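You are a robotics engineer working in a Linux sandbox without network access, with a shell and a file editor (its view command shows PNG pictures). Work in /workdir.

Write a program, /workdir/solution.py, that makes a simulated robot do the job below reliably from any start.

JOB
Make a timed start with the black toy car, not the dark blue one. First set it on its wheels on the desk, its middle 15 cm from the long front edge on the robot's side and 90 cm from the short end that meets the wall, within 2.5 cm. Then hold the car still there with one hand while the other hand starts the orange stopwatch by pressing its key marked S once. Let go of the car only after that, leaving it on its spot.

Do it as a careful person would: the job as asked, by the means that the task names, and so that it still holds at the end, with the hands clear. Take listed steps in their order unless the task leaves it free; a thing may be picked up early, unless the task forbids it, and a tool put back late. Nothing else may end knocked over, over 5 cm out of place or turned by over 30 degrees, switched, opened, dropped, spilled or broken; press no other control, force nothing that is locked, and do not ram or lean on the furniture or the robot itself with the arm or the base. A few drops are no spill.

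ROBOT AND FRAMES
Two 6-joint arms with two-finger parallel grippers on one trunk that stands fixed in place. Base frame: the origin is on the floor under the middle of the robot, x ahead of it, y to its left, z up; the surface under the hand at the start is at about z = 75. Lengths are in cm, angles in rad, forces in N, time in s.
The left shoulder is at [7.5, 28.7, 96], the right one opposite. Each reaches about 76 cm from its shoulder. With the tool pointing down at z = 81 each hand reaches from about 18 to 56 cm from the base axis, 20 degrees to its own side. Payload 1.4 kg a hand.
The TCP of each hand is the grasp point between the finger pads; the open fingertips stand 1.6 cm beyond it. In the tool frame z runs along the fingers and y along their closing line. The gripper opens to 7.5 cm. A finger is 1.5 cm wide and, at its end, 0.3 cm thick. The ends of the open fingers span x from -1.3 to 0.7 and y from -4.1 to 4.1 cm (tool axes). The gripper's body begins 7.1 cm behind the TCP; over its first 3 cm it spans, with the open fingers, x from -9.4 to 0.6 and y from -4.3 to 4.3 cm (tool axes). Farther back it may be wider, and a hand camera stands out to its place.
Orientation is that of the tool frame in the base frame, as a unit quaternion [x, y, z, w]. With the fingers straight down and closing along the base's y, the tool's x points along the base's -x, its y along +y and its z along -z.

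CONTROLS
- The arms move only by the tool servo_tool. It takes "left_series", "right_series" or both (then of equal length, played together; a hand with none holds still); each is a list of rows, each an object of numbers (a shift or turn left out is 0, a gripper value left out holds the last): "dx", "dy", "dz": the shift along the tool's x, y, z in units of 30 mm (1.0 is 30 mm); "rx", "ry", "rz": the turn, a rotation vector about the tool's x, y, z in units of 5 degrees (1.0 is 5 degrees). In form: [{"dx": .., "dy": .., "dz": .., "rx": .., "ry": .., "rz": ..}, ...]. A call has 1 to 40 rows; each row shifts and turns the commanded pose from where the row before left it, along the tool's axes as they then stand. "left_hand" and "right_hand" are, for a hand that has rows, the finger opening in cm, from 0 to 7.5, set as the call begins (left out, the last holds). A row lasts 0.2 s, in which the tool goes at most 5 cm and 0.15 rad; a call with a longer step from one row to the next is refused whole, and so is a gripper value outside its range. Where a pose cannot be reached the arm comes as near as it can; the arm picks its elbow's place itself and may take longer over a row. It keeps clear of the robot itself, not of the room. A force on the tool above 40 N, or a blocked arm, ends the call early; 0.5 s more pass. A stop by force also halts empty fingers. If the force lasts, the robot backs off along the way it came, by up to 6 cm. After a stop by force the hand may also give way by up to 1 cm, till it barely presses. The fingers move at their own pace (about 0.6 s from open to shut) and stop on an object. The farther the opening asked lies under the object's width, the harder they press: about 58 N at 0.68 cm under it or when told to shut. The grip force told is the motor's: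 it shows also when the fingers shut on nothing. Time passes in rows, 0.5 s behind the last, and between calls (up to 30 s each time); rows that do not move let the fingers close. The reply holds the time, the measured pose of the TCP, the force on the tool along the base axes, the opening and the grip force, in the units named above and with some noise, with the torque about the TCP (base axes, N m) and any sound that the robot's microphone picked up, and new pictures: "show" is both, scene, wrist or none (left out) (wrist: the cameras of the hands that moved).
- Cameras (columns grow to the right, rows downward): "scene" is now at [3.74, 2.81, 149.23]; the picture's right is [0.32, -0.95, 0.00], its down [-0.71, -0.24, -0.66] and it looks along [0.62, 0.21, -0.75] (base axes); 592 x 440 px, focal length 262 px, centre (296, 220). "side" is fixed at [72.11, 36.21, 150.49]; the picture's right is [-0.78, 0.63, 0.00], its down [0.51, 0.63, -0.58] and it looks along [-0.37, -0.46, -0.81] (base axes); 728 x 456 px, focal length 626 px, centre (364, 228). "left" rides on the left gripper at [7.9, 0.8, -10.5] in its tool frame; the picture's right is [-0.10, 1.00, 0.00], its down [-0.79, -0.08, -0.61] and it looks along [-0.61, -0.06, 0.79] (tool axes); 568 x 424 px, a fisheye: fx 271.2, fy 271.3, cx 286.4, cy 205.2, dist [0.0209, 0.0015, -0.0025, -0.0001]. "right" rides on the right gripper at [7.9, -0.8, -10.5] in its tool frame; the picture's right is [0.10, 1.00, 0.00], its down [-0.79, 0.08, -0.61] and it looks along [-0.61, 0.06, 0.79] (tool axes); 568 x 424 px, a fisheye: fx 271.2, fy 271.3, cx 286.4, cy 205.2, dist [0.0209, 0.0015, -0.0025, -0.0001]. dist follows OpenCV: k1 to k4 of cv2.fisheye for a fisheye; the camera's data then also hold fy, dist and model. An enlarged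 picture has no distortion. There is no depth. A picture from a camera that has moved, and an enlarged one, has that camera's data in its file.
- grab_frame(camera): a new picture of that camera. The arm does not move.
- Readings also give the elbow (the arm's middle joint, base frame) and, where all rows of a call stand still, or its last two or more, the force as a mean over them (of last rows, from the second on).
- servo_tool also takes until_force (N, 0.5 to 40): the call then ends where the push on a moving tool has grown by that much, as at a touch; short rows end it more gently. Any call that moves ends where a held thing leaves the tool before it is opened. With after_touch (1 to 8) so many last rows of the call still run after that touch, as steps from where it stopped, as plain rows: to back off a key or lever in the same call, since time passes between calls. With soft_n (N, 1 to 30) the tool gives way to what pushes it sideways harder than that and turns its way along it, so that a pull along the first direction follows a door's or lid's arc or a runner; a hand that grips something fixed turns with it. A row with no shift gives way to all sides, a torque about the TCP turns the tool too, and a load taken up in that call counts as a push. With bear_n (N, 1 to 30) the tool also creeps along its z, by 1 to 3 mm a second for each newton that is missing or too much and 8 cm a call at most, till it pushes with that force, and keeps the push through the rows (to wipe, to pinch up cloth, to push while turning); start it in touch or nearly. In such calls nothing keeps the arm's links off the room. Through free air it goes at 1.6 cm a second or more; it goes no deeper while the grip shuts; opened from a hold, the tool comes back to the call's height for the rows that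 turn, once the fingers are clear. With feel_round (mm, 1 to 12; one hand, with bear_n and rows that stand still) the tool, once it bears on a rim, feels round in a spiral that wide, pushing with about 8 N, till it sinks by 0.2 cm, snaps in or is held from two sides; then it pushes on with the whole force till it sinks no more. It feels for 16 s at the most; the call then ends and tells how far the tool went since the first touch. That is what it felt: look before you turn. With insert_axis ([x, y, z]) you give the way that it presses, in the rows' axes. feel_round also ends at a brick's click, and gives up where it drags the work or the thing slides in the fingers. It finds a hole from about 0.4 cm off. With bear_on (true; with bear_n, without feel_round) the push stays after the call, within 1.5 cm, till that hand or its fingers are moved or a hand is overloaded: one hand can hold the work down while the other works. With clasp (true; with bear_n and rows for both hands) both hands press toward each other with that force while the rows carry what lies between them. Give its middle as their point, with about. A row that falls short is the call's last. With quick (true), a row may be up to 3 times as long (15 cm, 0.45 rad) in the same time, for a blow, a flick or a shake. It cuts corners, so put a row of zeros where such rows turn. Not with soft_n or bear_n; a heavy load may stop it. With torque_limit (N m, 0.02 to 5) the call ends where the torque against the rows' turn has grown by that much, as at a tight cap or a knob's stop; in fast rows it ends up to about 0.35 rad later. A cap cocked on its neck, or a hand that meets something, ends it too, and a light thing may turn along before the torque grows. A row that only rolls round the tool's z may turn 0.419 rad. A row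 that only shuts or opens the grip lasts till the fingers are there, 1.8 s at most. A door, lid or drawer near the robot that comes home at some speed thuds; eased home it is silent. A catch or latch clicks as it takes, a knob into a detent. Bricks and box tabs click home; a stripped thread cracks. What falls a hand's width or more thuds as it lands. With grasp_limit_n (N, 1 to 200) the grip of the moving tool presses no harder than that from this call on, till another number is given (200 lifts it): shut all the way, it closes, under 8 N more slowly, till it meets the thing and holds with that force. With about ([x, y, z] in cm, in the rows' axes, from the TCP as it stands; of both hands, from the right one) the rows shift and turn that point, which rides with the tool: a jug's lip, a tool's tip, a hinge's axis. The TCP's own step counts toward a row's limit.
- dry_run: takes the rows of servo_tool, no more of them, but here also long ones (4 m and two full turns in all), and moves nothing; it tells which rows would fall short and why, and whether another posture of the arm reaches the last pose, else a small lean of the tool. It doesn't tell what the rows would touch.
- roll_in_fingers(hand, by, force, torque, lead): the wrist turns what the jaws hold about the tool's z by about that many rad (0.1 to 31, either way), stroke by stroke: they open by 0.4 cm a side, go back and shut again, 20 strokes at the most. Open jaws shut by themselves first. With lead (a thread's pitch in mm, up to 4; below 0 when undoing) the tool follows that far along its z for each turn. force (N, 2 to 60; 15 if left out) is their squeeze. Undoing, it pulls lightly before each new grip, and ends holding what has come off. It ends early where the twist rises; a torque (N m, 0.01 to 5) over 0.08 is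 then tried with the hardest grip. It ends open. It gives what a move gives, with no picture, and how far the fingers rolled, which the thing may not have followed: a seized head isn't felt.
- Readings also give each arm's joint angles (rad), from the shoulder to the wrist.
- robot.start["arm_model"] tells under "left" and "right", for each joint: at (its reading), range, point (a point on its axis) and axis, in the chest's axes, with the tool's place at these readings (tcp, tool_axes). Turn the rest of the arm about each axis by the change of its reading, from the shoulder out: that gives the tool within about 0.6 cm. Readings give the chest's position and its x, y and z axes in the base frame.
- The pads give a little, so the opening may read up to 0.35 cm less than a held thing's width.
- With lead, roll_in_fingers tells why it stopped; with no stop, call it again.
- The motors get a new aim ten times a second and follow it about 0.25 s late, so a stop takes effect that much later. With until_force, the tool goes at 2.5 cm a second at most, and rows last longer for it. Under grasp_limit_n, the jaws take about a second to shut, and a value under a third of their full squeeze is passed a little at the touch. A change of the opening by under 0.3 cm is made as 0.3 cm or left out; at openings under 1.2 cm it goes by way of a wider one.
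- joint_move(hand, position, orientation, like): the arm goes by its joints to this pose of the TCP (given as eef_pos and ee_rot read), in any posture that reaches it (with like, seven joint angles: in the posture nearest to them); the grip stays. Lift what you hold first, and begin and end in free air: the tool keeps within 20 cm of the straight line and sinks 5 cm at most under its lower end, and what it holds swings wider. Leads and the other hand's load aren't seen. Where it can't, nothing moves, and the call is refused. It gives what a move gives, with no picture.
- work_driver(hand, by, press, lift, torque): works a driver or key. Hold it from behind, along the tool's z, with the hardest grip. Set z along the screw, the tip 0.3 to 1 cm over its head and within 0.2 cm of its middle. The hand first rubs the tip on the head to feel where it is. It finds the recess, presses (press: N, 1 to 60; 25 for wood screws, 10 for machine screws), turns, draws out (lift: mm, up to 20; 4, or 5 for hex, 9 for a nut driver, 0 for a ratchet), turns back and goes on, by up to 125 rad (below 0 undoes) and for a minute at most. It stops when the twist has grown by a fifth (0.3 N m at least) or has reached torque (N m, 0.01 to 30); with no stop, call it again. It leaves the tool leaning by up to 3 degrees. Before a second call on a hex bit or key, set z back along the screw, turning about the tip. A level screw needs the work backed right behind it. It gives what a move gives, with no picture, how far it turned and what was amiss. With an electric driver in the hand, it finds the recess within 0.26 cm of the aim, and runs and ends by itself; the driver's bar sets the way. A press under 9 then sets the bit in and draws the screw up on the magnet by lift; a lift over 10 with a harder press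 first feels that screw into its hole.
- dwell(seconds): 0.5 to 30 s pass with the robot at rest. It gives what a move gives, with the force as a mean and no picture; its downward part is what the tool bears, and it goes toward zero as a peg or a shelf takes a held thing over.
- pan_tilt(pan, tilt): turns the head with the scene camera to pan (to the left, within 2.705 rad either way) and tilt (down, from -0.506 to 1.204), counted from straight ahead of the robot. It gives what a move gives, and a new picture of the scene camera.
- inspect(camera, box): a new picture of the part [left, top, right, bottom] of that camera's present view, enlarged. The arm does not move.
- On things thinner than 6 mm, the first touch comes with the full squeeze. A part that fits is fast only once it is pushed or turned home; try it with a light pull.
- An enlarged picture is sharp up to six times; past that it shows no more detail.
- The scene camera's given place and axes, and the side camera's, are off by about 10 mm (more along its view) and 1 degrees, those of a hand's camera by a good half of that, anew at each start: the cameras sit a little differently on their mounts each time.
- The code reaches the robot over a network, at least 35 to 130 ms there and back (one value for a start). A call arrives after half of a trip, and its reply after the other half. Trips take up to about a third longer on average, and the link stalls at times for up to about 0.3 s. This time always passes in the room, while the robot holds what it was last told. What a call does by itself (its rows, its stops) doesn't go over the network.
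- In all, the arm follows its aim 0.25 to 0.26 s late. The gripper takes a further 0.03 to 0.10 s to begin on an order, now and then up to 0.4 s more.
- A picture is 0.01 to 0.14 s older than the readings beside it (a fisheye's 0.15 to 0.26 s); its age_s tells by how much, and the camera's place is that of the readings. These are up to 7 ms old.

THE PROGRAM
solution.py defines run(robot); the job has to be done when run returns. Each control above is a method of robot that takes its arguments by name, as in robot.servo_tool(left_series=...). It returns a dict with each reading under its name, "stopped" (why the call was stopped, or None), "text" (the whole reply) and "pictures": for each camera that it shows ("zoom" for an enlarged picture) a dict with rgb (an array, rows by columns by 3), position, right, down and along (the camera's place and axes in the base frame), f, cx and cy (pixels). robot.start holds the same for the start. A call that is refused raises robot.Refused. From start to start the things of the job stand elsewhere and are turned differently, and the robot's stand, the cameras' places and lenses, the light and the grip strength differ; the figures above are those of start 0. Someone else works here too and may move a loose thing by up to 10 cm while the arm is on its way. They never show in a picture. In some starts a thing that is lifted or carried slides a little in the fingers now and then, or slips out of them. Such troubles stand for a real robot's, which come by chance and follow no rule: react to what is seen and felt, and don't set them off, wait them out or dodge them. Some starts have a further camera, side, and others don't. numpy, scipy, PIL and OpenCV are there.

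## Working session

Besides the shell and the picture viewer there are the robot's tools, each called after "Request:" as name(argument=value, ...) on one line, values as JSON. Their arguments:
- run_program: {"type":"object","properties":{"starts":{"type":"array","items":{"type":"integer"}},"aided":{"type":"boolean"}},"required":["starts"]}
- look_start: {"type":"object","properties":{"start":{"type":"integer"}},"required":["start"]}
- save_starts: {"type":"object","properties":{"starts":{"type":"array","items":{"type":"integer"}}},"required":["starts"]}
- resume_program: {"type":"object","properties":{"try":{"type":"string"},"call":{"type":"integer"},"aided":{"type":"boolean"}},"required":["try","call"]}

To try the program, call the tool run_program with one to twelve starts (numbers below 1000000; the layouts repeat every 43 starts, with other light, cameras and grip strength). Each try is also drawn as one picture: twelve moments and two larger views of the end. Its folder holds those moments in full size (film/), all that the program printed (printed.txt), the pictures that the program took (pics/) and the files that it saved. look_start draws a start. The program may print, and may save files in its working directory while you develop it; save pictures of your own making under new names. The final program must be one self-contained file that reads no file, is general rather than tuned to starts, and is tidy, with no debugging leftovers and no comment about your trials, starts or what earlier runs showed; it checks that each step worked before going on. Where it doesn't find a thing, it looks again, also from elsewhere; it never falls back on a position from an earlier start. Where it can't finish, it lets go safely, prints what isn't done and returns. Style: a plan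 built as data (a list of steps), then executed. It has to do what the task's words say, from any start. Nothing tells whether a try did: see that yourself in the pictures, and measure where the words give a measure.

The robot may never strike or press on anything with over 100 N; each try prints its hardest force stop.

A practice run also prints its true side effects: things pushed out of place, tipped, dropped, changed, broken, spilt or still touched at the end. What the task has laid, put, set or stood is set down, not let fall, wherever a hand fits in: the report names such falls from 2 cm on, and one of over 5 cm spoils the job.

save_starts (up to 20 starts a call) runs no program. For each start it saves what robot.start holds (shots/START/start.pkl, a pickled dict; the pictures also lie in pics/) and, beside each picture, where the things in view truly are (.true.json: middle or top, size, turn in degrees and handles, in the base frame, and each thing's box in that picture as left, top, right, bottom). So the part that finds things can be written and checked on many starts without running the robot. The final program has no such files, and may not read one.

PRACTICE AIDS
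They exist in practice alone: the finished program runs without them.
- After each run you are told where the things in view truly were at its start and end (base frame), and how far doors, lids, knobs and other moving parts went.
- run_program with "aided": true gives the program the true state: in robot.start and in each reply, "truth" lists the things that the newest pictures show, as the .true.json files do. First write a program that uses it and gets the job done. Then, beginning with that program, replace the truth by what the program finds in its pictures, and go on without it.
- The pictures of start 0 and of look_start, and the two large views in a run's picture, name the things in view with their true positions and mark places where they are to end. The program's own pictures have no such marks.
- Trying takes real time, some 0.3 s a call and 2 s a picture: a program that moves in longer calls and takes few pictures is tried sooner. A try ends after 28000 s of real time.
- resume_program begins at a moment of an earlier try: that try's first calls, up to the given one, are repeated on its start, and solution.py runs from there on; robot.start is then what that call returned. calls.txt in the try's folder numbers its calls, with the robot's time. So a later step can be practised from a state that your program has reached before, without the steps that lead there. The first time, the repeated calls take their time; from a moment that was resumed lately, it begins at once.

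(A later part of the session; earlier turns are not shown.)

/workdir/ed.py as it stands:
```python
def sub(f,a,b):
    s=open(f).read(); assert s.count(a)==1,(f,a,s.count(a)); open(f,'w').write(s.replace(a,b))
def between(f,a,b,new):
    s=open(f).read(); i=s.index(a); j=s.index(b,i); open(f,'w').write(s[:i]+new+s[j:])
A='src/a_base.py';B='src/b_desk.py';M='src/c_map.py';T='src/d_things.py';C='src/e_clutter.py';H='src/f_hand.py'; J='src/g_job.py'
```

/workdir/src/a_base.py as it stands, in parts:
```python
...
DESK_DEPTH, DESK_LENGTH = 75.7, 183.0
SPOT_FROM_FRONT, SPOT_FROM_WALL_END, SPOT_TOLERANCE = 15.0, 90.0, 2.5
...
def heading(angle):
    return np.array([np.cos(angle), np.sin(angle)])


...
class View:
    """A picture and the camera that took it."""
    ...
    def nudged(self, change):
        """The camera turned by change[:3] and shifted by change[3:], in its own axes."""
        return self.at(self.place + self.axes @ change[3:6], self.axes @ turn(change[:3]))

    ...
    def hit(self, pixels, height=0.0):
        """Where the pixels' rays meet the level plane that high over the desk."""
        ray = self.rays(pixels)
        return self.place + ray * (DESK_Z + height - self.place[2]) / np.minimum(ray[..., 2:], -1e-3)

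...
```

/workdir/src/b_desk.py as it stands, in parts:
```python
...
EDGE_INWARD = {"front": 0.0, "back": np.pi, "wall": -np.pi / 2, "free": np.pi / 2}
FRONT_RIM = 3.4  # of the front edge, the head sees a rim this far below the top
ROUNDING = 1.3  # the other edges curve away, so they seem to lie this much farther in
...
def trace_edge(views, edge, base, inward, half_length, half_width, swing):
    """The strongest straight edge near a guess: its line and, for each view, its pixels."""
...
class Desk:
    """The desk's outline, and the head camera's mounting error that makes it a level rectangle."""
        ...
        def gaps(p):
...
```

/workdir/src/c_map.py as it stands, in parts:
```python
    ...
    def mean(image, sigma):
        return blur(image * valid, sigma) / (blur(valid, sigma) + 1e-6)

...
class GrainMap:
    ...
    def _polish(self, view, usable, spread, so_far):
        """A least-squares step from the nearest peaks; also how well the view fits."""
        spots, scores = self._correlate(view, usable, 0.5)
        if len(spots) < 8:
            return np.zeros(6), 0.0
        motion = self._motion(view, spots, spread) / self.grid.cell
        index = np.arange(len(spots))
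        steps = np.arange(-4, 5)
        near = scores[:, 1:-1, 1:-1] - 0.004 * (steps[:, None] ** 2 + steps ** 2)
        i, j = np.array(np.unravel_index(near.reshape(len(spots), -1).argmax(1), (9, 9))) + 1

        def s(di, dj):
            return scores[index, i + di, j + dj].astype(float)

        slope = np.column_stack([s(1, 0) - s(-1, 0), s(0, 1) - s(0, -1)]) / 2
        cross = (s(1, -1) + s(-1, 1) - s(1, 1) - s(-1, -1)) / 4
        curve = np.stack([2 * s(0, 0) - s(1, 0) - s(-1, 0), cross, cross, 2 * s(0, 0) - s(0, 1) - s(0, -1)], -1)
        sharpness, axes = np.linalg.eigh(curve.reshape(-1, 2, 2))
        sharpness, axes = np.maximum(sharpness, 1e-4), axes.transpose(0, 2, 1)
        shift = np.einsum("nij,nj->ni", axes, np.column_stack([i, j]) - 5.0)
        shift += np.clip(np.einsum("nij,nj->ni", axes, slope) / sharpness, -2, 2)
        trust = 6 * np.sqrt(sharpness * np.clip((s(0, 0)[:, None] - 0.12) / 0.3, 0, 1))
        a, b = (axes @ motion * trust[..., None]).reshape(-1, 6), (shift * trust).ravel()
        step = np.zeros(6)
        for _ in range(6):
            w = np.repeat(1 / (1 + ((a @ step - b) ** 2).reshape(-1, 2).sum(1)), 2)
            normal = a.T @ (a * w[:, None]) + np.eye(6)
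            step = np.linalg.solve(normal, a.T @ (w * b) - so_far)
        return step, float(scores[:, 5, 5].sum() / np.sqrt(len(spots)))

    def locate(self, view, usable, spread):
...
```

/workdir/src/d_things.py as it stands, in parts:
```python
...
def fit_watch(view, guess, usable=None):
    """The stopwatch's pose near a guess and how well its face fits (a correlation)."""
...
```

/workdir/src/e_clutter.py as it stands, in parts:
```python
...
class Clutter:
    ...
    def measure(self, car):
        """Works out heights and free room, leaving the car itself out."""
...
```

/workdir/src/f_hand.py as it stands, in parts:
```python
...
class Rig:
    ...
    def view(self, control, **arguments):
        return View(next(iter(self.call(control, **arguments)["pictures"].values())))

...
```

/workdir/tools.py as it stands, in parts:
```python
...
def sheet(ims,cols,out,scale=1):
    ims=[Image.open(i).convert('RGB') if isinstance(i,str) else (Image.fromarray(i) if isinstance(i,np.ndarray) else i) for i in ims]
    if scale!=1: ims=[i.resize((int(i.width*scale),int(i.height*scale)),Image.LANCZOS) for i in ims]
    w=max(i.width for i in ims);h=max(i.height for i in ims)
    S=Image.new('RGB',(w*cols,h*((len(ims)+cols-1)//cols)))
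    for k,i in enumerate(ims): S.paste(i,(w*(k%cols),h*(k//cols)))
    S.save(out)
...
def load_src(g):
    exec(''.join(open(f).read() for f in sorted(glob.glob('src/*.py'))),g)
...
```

```bash
cd /workdir && cat src/b_desk.py surv.py tools.py; sed -n 1,14p runs/016_start72/out.txt | cut -c1-200
```

```text
# ---------------------------------------------------------------- the desk

EDGE_INWARD = {"front": 0.0, "back": np.pi, "wall": -np.pi / 2, "free": np.pi / 2}
FRONT_RIM = 3.4  # of the front edge, the head sees a rim this far below the top
ROUNDING = 1.3  # the other edges curve away, so they seem to lie this much farther in


def edge_strength(view, edge, base, inward, along, across):
    """How much a strip of the picture, sampled across a line, looks like that edge of the desk."""
    n = heading(inward)
    xy = base + along[:, None, None] * heading(inward + np.pi / 2) + across[None, :, None] * n
    rgb, seen = view.sample(above_desk(xy))
    rgb = cv2.blur(rgb, (1, 5))
    cell = across[1] - across[0]
    reach = int(round(1.2 / cell))
    red = rgb[..., 0]
    warmth = (red - rgb[..., 2]) / (rgb.sum(-1) + 30)
    inner, outer = np.roll(red, -reach, 1), np.roll(red, reach, 1)
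    usable = np.roll(seen, reach, 1) & np.roll(seen, -reach, 1) & (np.roll(warmth, -reach, 1) > 0.05)
    usable &= inner > 0.55 * np.median(view.rgb[..., 0])
    if edge in ("back", "wall"):
        level, usable = 12 * warmth, usable & (outer > 0.5 * inner)
    else:
        level = red / 70
    slope = ndimage.gaussian_filter1d(level, 0.3 / cell, axis=1, order=1) / cell
    usable[:, :reach] = usable[:, -reach:] = False
    return np.maximum(slope, 0) * usable, xy


def trace_edge(views, edge, base, inward, half_length, half_width, swing):
    """The strongest straight edge near a guess: its line and, for each view, its pixels."""
    along = np.arange(-half_length, half_length, 0.5)
    across = np.arange(-half_width, half_width, 0.25)
    best = (0.0, base, inward)
    for angle in inward + np.arange(-swing, swing, 0.4 / half_length):
        strength = [edge_strength(v, edge, base, angle, along[::2], across)[0] for v in views]
        score = ndimage.gaussian_filter1d(np.minimum(strength, 1.0).sum((0, 1)), 1.0)
        if score.max() > best[0]:
            best = (score.max(), base + across[score.argmax()] * heading(angle), angle)
    pixels = []
    for view in views:
        strength, xy = edge_strength(view, edge, best[1], best[2], along, np.arange(-2.6, 2.6, 0.05))
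        peak = strength.argmax(1)
        rows = np.flatnonzero((strength.max(1) > 0.25) & (np.abs(peak - 52) < 26))
        pixels.append(view.project(above_desk(xy[rows, peak[rows]])))
    return best[1], best[2], pixels


class Desk:
    """The desk's outline, and the head camera's mounting error that makes it a level rectangle."""

    def __init__(self, views):
        front, yaw, traces = trace_edge(views, "front", np.array([32.0, 0.0]), 0.0, 80, 22, 0.26)
        ahead, left = heading(yaw), heading(yaw + np.pi / 2)
        middle = front + ahead * DESK_DEPTH / 2
        traces = {"front": traces}
        wall, _, traces["wall"] = trace_edge(views, "wall", middle + 85 * left, yaw - np.pi / 2, 34, 35, 0.08)
        traces["back"] = trace_edge(views, "back", wall + ahead * DESK_DEPTH / 2 - left * DESK_LENGTH / 2,
                                    yaw + np.pi, 88, 10, 0.06)[2]
        traces["free"] = trace_edge(views, "free", wall - left * DESK_LENGTH, yaw + np.pi / 2, 34, 12, 0.08)[2]

        def gaps(p):
            out = {}
            for edge, per_view in traces.items():
                height = -FRONT_RIM if edge == "front" else 0.0
                xy = np.vstack([v.nudged(p).hit(px, height)[:, :2] for v, px in zip(views, per_view)])
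                offset = {"front": 0.0, "back": p[9] - ROUNDING, "wall": -ROUNDING, "free": p[10] - ROUNDING}[edge]
                out[edge] = (xy - p[6:8]) @ heading(p[8] + EDGE_INWARD[edge]) + offset
            return out

        def misfit(p, scale):
            gap = np.concatenate(list(gaps(p).values()))
            return np.r_[np.sign(gap) * scale * np.sqrt(np.log1p((gap / scale) ** 2)),
                         p[:3] / 0.017, p[3:6] / 1.0, (p[9:] - [DESK_DEPTH, DESK_LENGTH]) / 0.3]

        p = np.r_[np.zeros(6), wall - ahead * DESK_DEPTH / 2, yaw, DESK_DEPTH, DESK_LENGTH]
        for scale in (2.0, 0.2):
            p = least_squares(misfit, p, args=(scale,), x_scale="jac", max_nfev=30).x
        self.mount, self.corner, self.yaw = p[:6], p[6:8], p[8]
        support = {edge: int((np.abs(gap) < 0.35).sum()) for edge, gap in gaps(p).items()}
        self.dbg = support, {e: len(g) for e, g in gaps(p).items()}, p, traces  #DBG
        self.trusted = (min(support.values()) >= 30 and np.abs(p[:3]).max() < 0.07
                        and np.abs(p[3:6]).max() < 4.5)
        self.spot = self.point(SPOT_FROM_FRONT, SPOT_FROM_WALL_END)

    def point(self, from_front, from_wall_end):
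        return self.corner + from_front * heading(self.yaw) + from_wall_end * heading(self.yaw - np.pi / 2)

    def measure(self, xy):
        """Distances from the front edge and from the wall end."""
        d = np.asarray(xy)[..., :2] - self.corner
        return np.stack([d @ heading(self.yaw), d @ heading(self.yaw - np.pi / 2)], -1)
import sys,re,glob
from tools import *
load_src(globals())
def note(*a): pass
import os
if not os.path.exists('surv.pkl') or 'new' in sys.argv:
    D=[]
    for d in sorted(glob.glob('runs/01[1-9]_*'))+sorted(glob.glob('runs/02*')):
        if not os.path.exists(d+'/log.pkl'): continue
        L=log(d[5:]); T={}
        for c,r in L[::-1]:
            for t in r.get('truth') or []: T[t['name']]=t
        if 'stopwatch' not in T: continue
        i=0
        while i<len(L):
            if L[i][0]=='pan_tilt':
                j=i
                while L[j][0]=='pan_tilt': j+=1
                if L[j][0]=='inspect': D.append((d[5:],[pic(r) for c,r in L[i:j]],pic(L[j+1][1])))
                i=j
            i+=1
    pickle.dump(D,open('surv.pkl','wb'))
D=pickle.load(open('surv.pkl','rb'))
def f(x):
    name,heads,tile=x
    d=Desk([View(p) for p in heads]); v=View(tile).nudged(d.mount)
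    p,q=fit_watch(v,np.r_[d.point(14.95,68.0),d.yaw])
    return name,len(heads),d.measure(p)-[14.95,68.0],d.dbg[2][9:]-[DESK_DEPTH,DESK_LENGTH],d.trusted
if __name__=='__main__':
    from multiprocessing import Pool
    R=Pool(8).map(f,D)
    for n in sorted({r[1] for r in R}):
        E=np.array([r[2] for r in R if r[1]==n]); print(n,len(E),'mean',E.mean(0),'std',E.std(0),'max',np.abs(E).max(0))
    for r in R:
        if np.linalg.norm(r[2])>0.6 or not r[4]: print(r)
import json,pickle,glob,numpy as np
def truth(s):
    T={}
    for f in glob.glob(f'shots/{s}/pics/*.true.json'):
        for t in json.load(open(f))['things']: T[t['name']]=t
    return T
def start(s): return pickle.load(open(f'shots/{s}/start.pkl','rb'))
from PIL import Image
def sheet(ims,cols,out,scale=1):
    ims=[Image.open(i).convert('RGB') if isinstance(i,str) else (Image.fromarray(i) if isinstance(i,np.ndarray) else i) for i in ims]
    if scale!=1: ims=[i.resize((int(i.width*scale),int(i.height*scale)),Image.LANCZOS) for i in ims]
    w=max(i.width for i in ims);h=max(i.height for i in ims)
    S=Image.new('RGB',(w*cols,h*((len(ims)+cols-1)//cols)))
    for k,i in enumerate(ims): S.paste(i,(w*(k%cols),h*(k//cols)))
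    S.save(out)
def log(run):
    return pickle.load(open(f'runs/{run}/log.pkl','rb'))
def pic(r): return list(r['pictures'].values())[0]
def load_src(g):
    exec(''.join(open(f).read() for f in sorted(glob.glob('src/*.py'))),g)
np.set_printoptions(precision=2,suppress=True,linewidth=200)
== clear_hands 0.0
== survey_desk 6.6
desk [41.   -5.28] 0.5261872414685402 {'front': 484, 'wall': 130, 'back': 330, 'free': 181}
== find_things 14.1
candidate [ 67.56 -18.37   5.2 ] s0.94 q0.99 b0.03
car [ 67.56 -18.37   5.2 ] [ 68.37 -18.63  76.2 ] watch [39.85 17.35  0.02] [40.75 16.72 75.8 ]
== sight_fingertips 14.1
mount left [ 0.    0.   -0.    0.1  -0.09 -0.13]
mount right [-0.   -0.   -0.   -0.06  0.41  0.49]
== draw_car_near 38.9
 look r fit 3.6/0 pinch [ 69.77 -15.14  83.69] cmd [-0.21 -0.06 -0.89] [0.1 0.7 0.4] F [0.8, 0.4, 1.3]
   car#0 [ 67.67 -18.36] 299 q0.98 b0.04 err [-0.7   0.27] z 76.2 -62.0 0
  miss 2.8 [-0.23 -2.2  -4.34] [128.72   0.   -42.  ] [127.94  -1.41 -41.01]
 look r fit 3.0/0 pinch [ 69.39 -17.31  79.02] cmd [-0.07 -0.03 -0.59] [0.2 0.3 0.1] F [-3.9, -0.6, 1.5]
```

```bash
cd /workdir && time python surv.py new
```

```text
3 29 mean [0.05 0.11] std [0.04 0.16] max [0.13 0.57]
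5 27 mean [-0.01  0.14] std [0.18 0.21] max [0.89 0.64]
('016_start72', 5, array([-0.89, -0.64]), array([-0.11,  0.1 ]), np.True_)
real	1m33.014s
user	2m58.680s
sys	0m1.853s
```

```bash
cd /workdir && cat > t7.py <<'E'
from tools import *
load_src(globals())
def note(*a): pass
D=pickle.load(open('surv.pkl','rb'))
import sys
ims=[]
for name,heads,tile in D:
    if name not in sys.argv[1:]: continue
    V=[View(p) for p in heads]
    d=Desk(V); sup,n,p,tr=d.dbg
    print(name,sup,n,p[:3]*57.3,p[3:])
    for e,per in tr.items():
        h=-FRONT_RIM if e=='front' else 0
        off={"front":0.0,"back":p[9]-ROUNDING,"wall":-ROUNDING,"free":p[10]-ROUNDING}[e]
        out=[]
        for v,px in zip(V,per):
            if len(px)>5:
                g=(v.nudged(p).hit(px,h)[:,:2]-p[6:8])@heading(p[8]+EDGE_INWARD[e])+off
                out.append('%d:%s'%(len(g),np.percentile(g,[10,50,90])))
            else: out.append('-')
        print(e,*out)
    if not ims:
      for i,v in enumerate(V):
        im=v.rgb.copy()
        for e,per in tr.items():
            for x,y in per[i][::3]: cv2.circle(im,(int(round(x)),int(round(y))),0,(255,0,0),-1)
        ims.append(im)
sheet(ims,3,'v/a.png')
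E
python t7.py 016_start72 016_start73
```

```text
016_start72 {'front': 484, 'wall': 130, 'back': 330, 'free': 181} {'front': 828, 'wall': 252, 'back': 363, 'free': 184} [-0.12  0.88 -1.25] [ -1.65   0.32   0.34  25.17  84.58   0.01  75.59 183.1 ]
front 129:[-0.2  -0.02  0.32] 164:[-1.92  0.26  0.42] 109:[0.04 0.1  0.17] 196:[-0.18 -0.09  0.07] 230:[-1.05 -0.94  1.4 ]
wall 94:[-0.05  0.09  0.37] 116:[-0.67 -0.51  0.37] - - 42:[-0.05  0.04  1.18]
back - - 170:[-0.26  0.01  0.21] 179:[-0.32  0.02  0.21] 14:[-3.27 -2.3  -1.71]
free - - 88:[-0.22 -0.03  0.07] 96:[-0.07  0.02  0.09] -
016_start73 {'front': 854, 'wall': 240, 'back': 468, 'free': 164} {'front': 869, 'wall': 268, 'back': 526, 'free': 164} [-0.45  0.16 -0.58] [ -0.12   0.23  -0.17  25.17  83.47  -0.    75.33 183.14]
front 106:[-0.09 -0.01  0.03] 196:[-0.06  0.01  0.07] 102:[-0.02  0.01  0.05] 185:[-0.03  0.01  0.07] 280:[-0.06  0.01  0.07]
wall 90:[-0.09 -0.    0.72] 88:[-0.15 -0.02  0.57] - - 90:[-0.18 -0.05  0.23]
back 11:[-0.43 -0.25  0.02] 41:[-0.56 -0.29  0.1 ] 166:[-0.13 -0.01  0.1 ] 165:[-0.05  0.02  0.16] 143:[-0.61  0.04  0.13]
free - - 80:[-0.06  0.05  0.13] 84:[-0.16 -0.06  0.01] -
```

View /workdir/v/a.png

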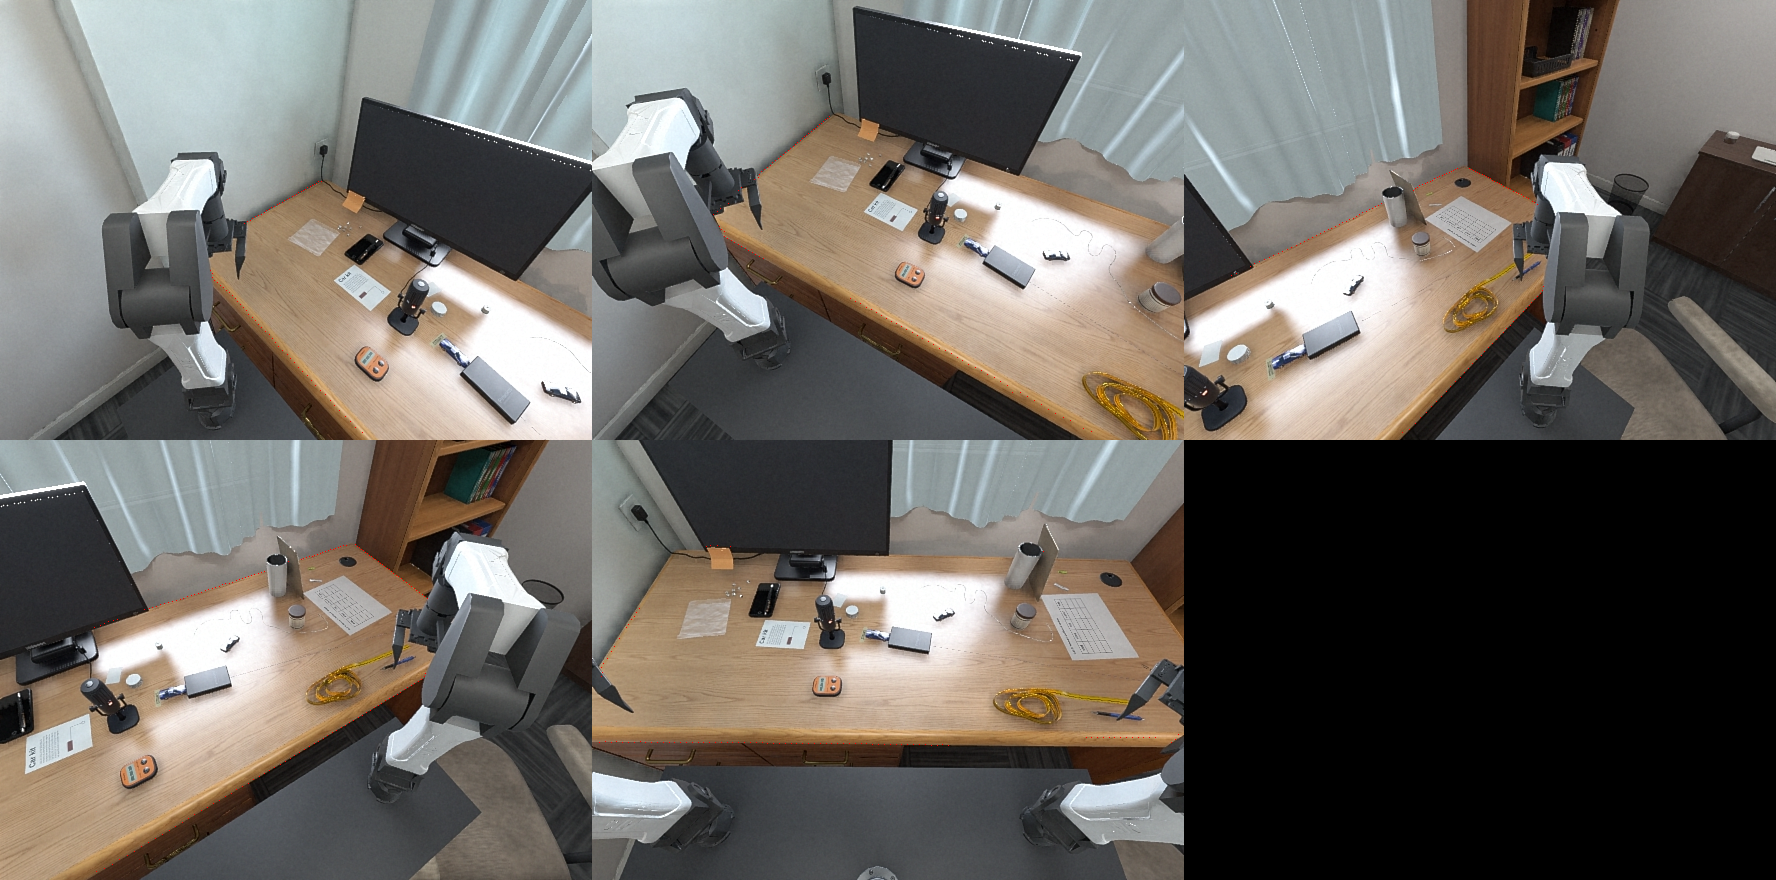

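```bash
cd /workdir && python - <<'E'
from tools import *
im=Image.open('v/a.png')
sheet([im.crop((200,270,400,440)),im.crop((800,280,1000,440)),im.crop((1250,300,1450,440)),im.crop((100,720,300,880)),im.crop((980,690,1180,800))],3,'v/b.png',2.5)
E
```

```text
(no output)
```

View /workdir/v/b.png

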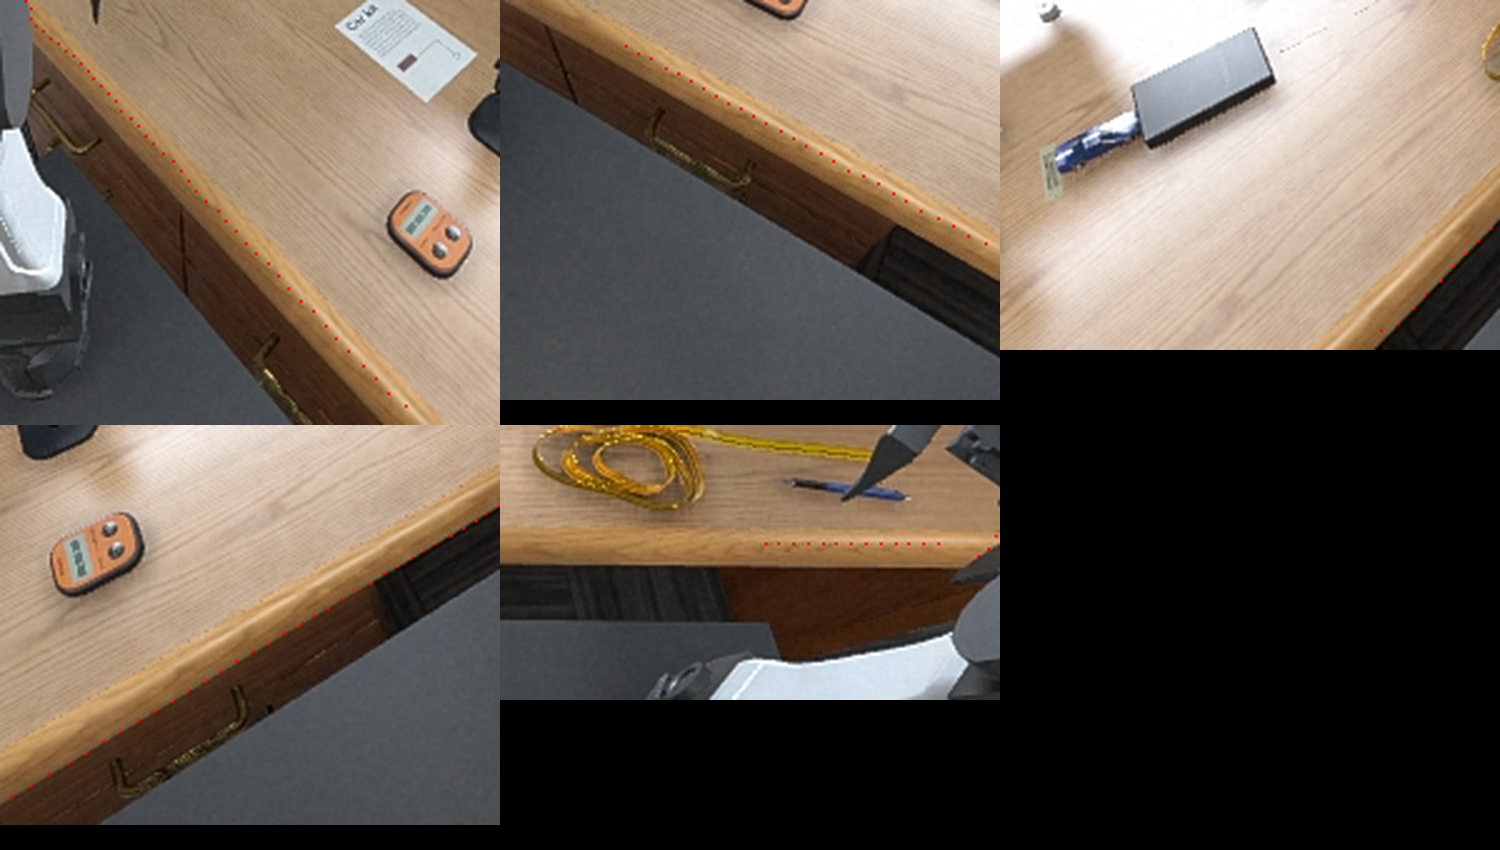

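```bash
cd /workdir && python - <<'E'
from ed import *
sub(B,'''        level = red / 70
''','''        level, usable = red / 70, usable & (outer < 0.7 * inner)
''')
between(B,'class Desk:','''        def gaps(p):''','''def trace_outline(views):
    """The desk's front corner at the wall, its yaw, and the pixels of its four edges in each view."""
    front, yaw, pixels = trace_edge(views, "front", np.array([32.0, 0.0]), 0.0, 80, 22, 0.26)
    ahead, left = heading(yaw) * DESK_DEPTH / 2, heading(yaw + np.pi / 2)
    traces = {"front": pixels}
    wall, _, traces["wall"] = trace_edge(views, "wall", front + ahead + 85 * left, yaw - np.pi / 2, 34, 35, 0.08)
    traces["back"] = trace_edge(views, "back", wall + ahead - left * DESK_LENGTH / 2, yaw + np.pi, 88, 10, 0.06)[2]
    traces["free"] = trace_edge(views, "free", wall - left * DESK_LENGTH, yaw + np.pi / 2, 34, 12, 0.08)[2]
    return wall - ahead, yaw, traces


class Desk:
    """The desk's outline, and the head camera's mounting error that makes it a level rectangle."""

    def __init__(self, views):
''')
sub(B,'''        p = np.r_[np.zeros(6), wall - ahead * DESK_DEPTH / 2, yaw, DESK_DEPTH, DESK_LENGTH]
        for scale in (2.0, 0.2):
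            p = least_squares(misfit, p, args=(scale,), x_scale="jac", max_nfev=30).x
''','''        p = np.zeros(6)
        for _ in range(2):
            corner, yaw, traces = trace_outline([view.nudged(p) for view in views])
            p = np.r_[p[:6], corner, yaw, DESK_DEPTH, DESK_LENGTH]
            for scale in (2.0, 0.2):
                p = least_squares(misfit, p, args=(scale,), x_scale="jac", max_nfev=30).x
''')
E
sed -n 48,80p src/b_desk.py; nproc; python t7.py 016_start72; time python surv.py
```

```text
    return best[1], best[2], pixels


def trace_outline(views):
    """The desk's front corner at the wall, its yaw, and the pixels of its four edges in each view."""
    front, yaw, pixels = trace_edge(views, "front", np.array([32.0, 0.0]), 0.0, 80, 22, 0.26)
    ahead, left = heading(yaw) * DESK_DEPTH / 2, heading(yaw + np.pi / 2)
    traces = {"front": pixels}
    wall, _, traces["wall"] = trace_edge(views, "wall", front + ahead + 85 * left, yaw - np.pi / 2, 34, 35, 0.08)
    traces["back"] = trace_edge(views, "back", wall + ahead - left * DESK_LENGTH / 2, yaw + np.pi, 88, 10, 0.06)[2]
    traces["free"] = trace_edge(views, "free", wall - left * DESK_LENGTH, yaw + np.pi / 2, 34, 12, 0.08)[2]
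    return wall - ahead, yaw, traces


class Desk:
    """The desk's outline, and the head camera's mounting error that makes it a level rectangle."""

    def __init__(self, views):
        def gaps(p):
            out = {}
            for edge, per_view in traces.items():
                height = -FRONT_RIM if edge == "front" else 0.0
                xy = np.vstack([v.nudged(p).hit(px, height)[:, :2] for v, px in zip(views, per_view)])
                offset = {"front": 0.0, "back": p[9] - ROUNDING, "wall": -ROUNDING, "free": p[10] - ROUNDING}[edge]
                out[edge] = (xy - p[6:8]) @ heading(p[8] + EDGE_INWARD[edge]) + offset
            return out

        def misfit(p, scale):
            gap = np.concatenate(list(gaps(p).values()))
            return np.r_[np.sign(gap) * scale * np.sqrt(np.log1p((gap / scale) ** 2)),
                         p[:3] / 0.017, p[3:6] / 1.0, (p[9:] - [DESK_DEPTH, DESK_LENGTH]) / 0.3]

        p = np.zeros(6)
2
016_start72 {'front': 895, 'wall': 281, 'back': 697, 'free': 194} {'front': 916, 'wall': 301, 'back': 780, 'free': 194} [-0.07  1.08 -0.93] [  0.34   0.36   0.84  25.05  83.21   0.    75.39 183.12]
front 108:[-0.08  0.01  0.06] 209:[-0.08 -0.    0.05] 108:[-0.04 -0.04  0.01] 197:[-0.02  0.01  0.08] 294:[-0.07  0.02  0.09]
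wall 93:[-0.18 -0.04  0.28] 110:[-0.2   0.03  0.29] - - 98:[-0.14  0.    0.23]
back 82:[-0.35  0.02  0.17] 147:[-0.48  0.02  0.13] 172:[-0.19  0.03  0.21] 182:[-0.32 -0.02  0.14] 197:[-0.48  0.03  0.19]
free - - 60:[-0.05  0.06  0.13] 70:[-0.06 -0.01  0.03] 64:[-0.09 -0.05 -0.02]
3 29 mean [0.04 0.13] std [0.03 0.11] max [0.1  0.32]
5 27 mean [0.02 0.18] std [0.03 0.13] max [0.1 0.4]
real	2m51.940s
user	5m40.122s
sys	0m0.475s
```

```bash
cd /workdir && python - <<'E'
from ed import *
between(B,'''    def __init__(self, views):
        def gaps''','''    def measure(self, xy):''','''    def __init__(self, views):
        self.views, self.mount = views, np.zeros(6)
        for _ in range(2):
            corner, yaw, self.traces = trace_outline([view.nudged(self.mount) for view in views])
            p = np.r_[self.mount, corner, yaw, DESK_DEPTH, DESK_LENGTH]
            for scale in (2.0, 0.2):
                p = least_squares(self._misfit, p, args=(scale,), x_scale="jac", max_nfev=30).x
            self.mount, self.corner, self.yaw = p[:6], p[6:8], p[8]
        support = {edge: int((np.abs(gap) < 0.35).sum()) for edge, gap in self._gaps(p).items()}
        self.dbg = support, {e: len(g) for e, g in self._gaps(p).items()}, p, self.traces  #DBG
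        self.trusted = min(support.values()) >= 30 and np.abs(p[:3]).max() < 0.07 and np.abs(p[3:6]).max() < 4.5
        self.spot = (self.corner + SPOT_FROM_FRONT * heading(self.yaw)
                     + SPOT_FROM_WALL_END * heading(self.yaw - np.pi / 2))

    def _gaps(self, p):
        """How far the traced points lie from their edges; p holds the mount, corner, yaw, depth and length."""
        gaps = {}
        for edge, per_view in self.traces.items():
            height = -FRONT_RIM if edge == "front" else 0.0
            xy = np.vstack([v.nudged(p).hit(px, height)[:, :2] for v, px in zip(self.views, per_view)])
            offset = {"front": 0.0, "back": p[9] - ROUNDING, "wall": -ROUNDING, "free": p[10] - ROUNDING}[edge]
            gaps[edge] = (xy - p[6:8]) @ heading(p[8] + EDGE_INWARD[edge]) + offset
        return gaps

    def _misfit(self, p, scale):
        gap = np.concatenate(list(self._gaps(p).values()))
        return np.r_[np.sign(gap) * scale * np.sqrt(np.log1p((gap / scale) ** 2)),
                     p[:3] / 0.017, p[3:6], (p[9:] - [DESK_DEPTH, DESK_LENGTH]) / 0.3]

''')
E
grep -n "desk.point\|\.point(" src/*.py
cat > surv2.py <<'E'
from tools import *
load_src(globals())
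def note(*a): pass
D=[d for d in pickle.load(open('surv.pkl','rb')) if len(d[1])==5]
def f(k):
    name,heads,tile=D[k%len(D)]
    e=np.random.default_rng(k).normal(size=6)*np.r_[[0.014]*3,[0.8]*3]
    d=Desk([View(p).nudged(e) for p in heads]); v=View(tile).nudged(e).nudged(d.mount)
    g=d.corner+14.95*heading(d.yaw)+68*heading(d.yaw-np.pi/2)
    p,q=fit_watch(v,np.r_[g,d.yaw])
    return name,d.measure(p)-[14.95,68.0],d.mount*np.r_[[57.3]*3,1,1,1],list(d.dbg[0].values()),bool(d.trusted)
if __name__=='__main__':
    from multiprocessing import Pool
    R=Pool(2).map(f,range(54))
    E=np.array([r[1] for r in R]); print(E.mean(0),E.std(0),np.abs(E).max(0)); print(np.min([r[3] for r in R],0))
    for r in R:
        if np.linalg.norm(r[1])>0.6 or not r[4]: print(*r)
E
time python surv2.py
```

```text
src/c_map.py:63:        """How the desk points of a view shift with each column of spread."""
[0.02 0.17] [0.03 0.13] [0.13 0.38]
[578 216 238  66]
real	2m32.008s
user	4m53.149s
sys	0m0.470s
```

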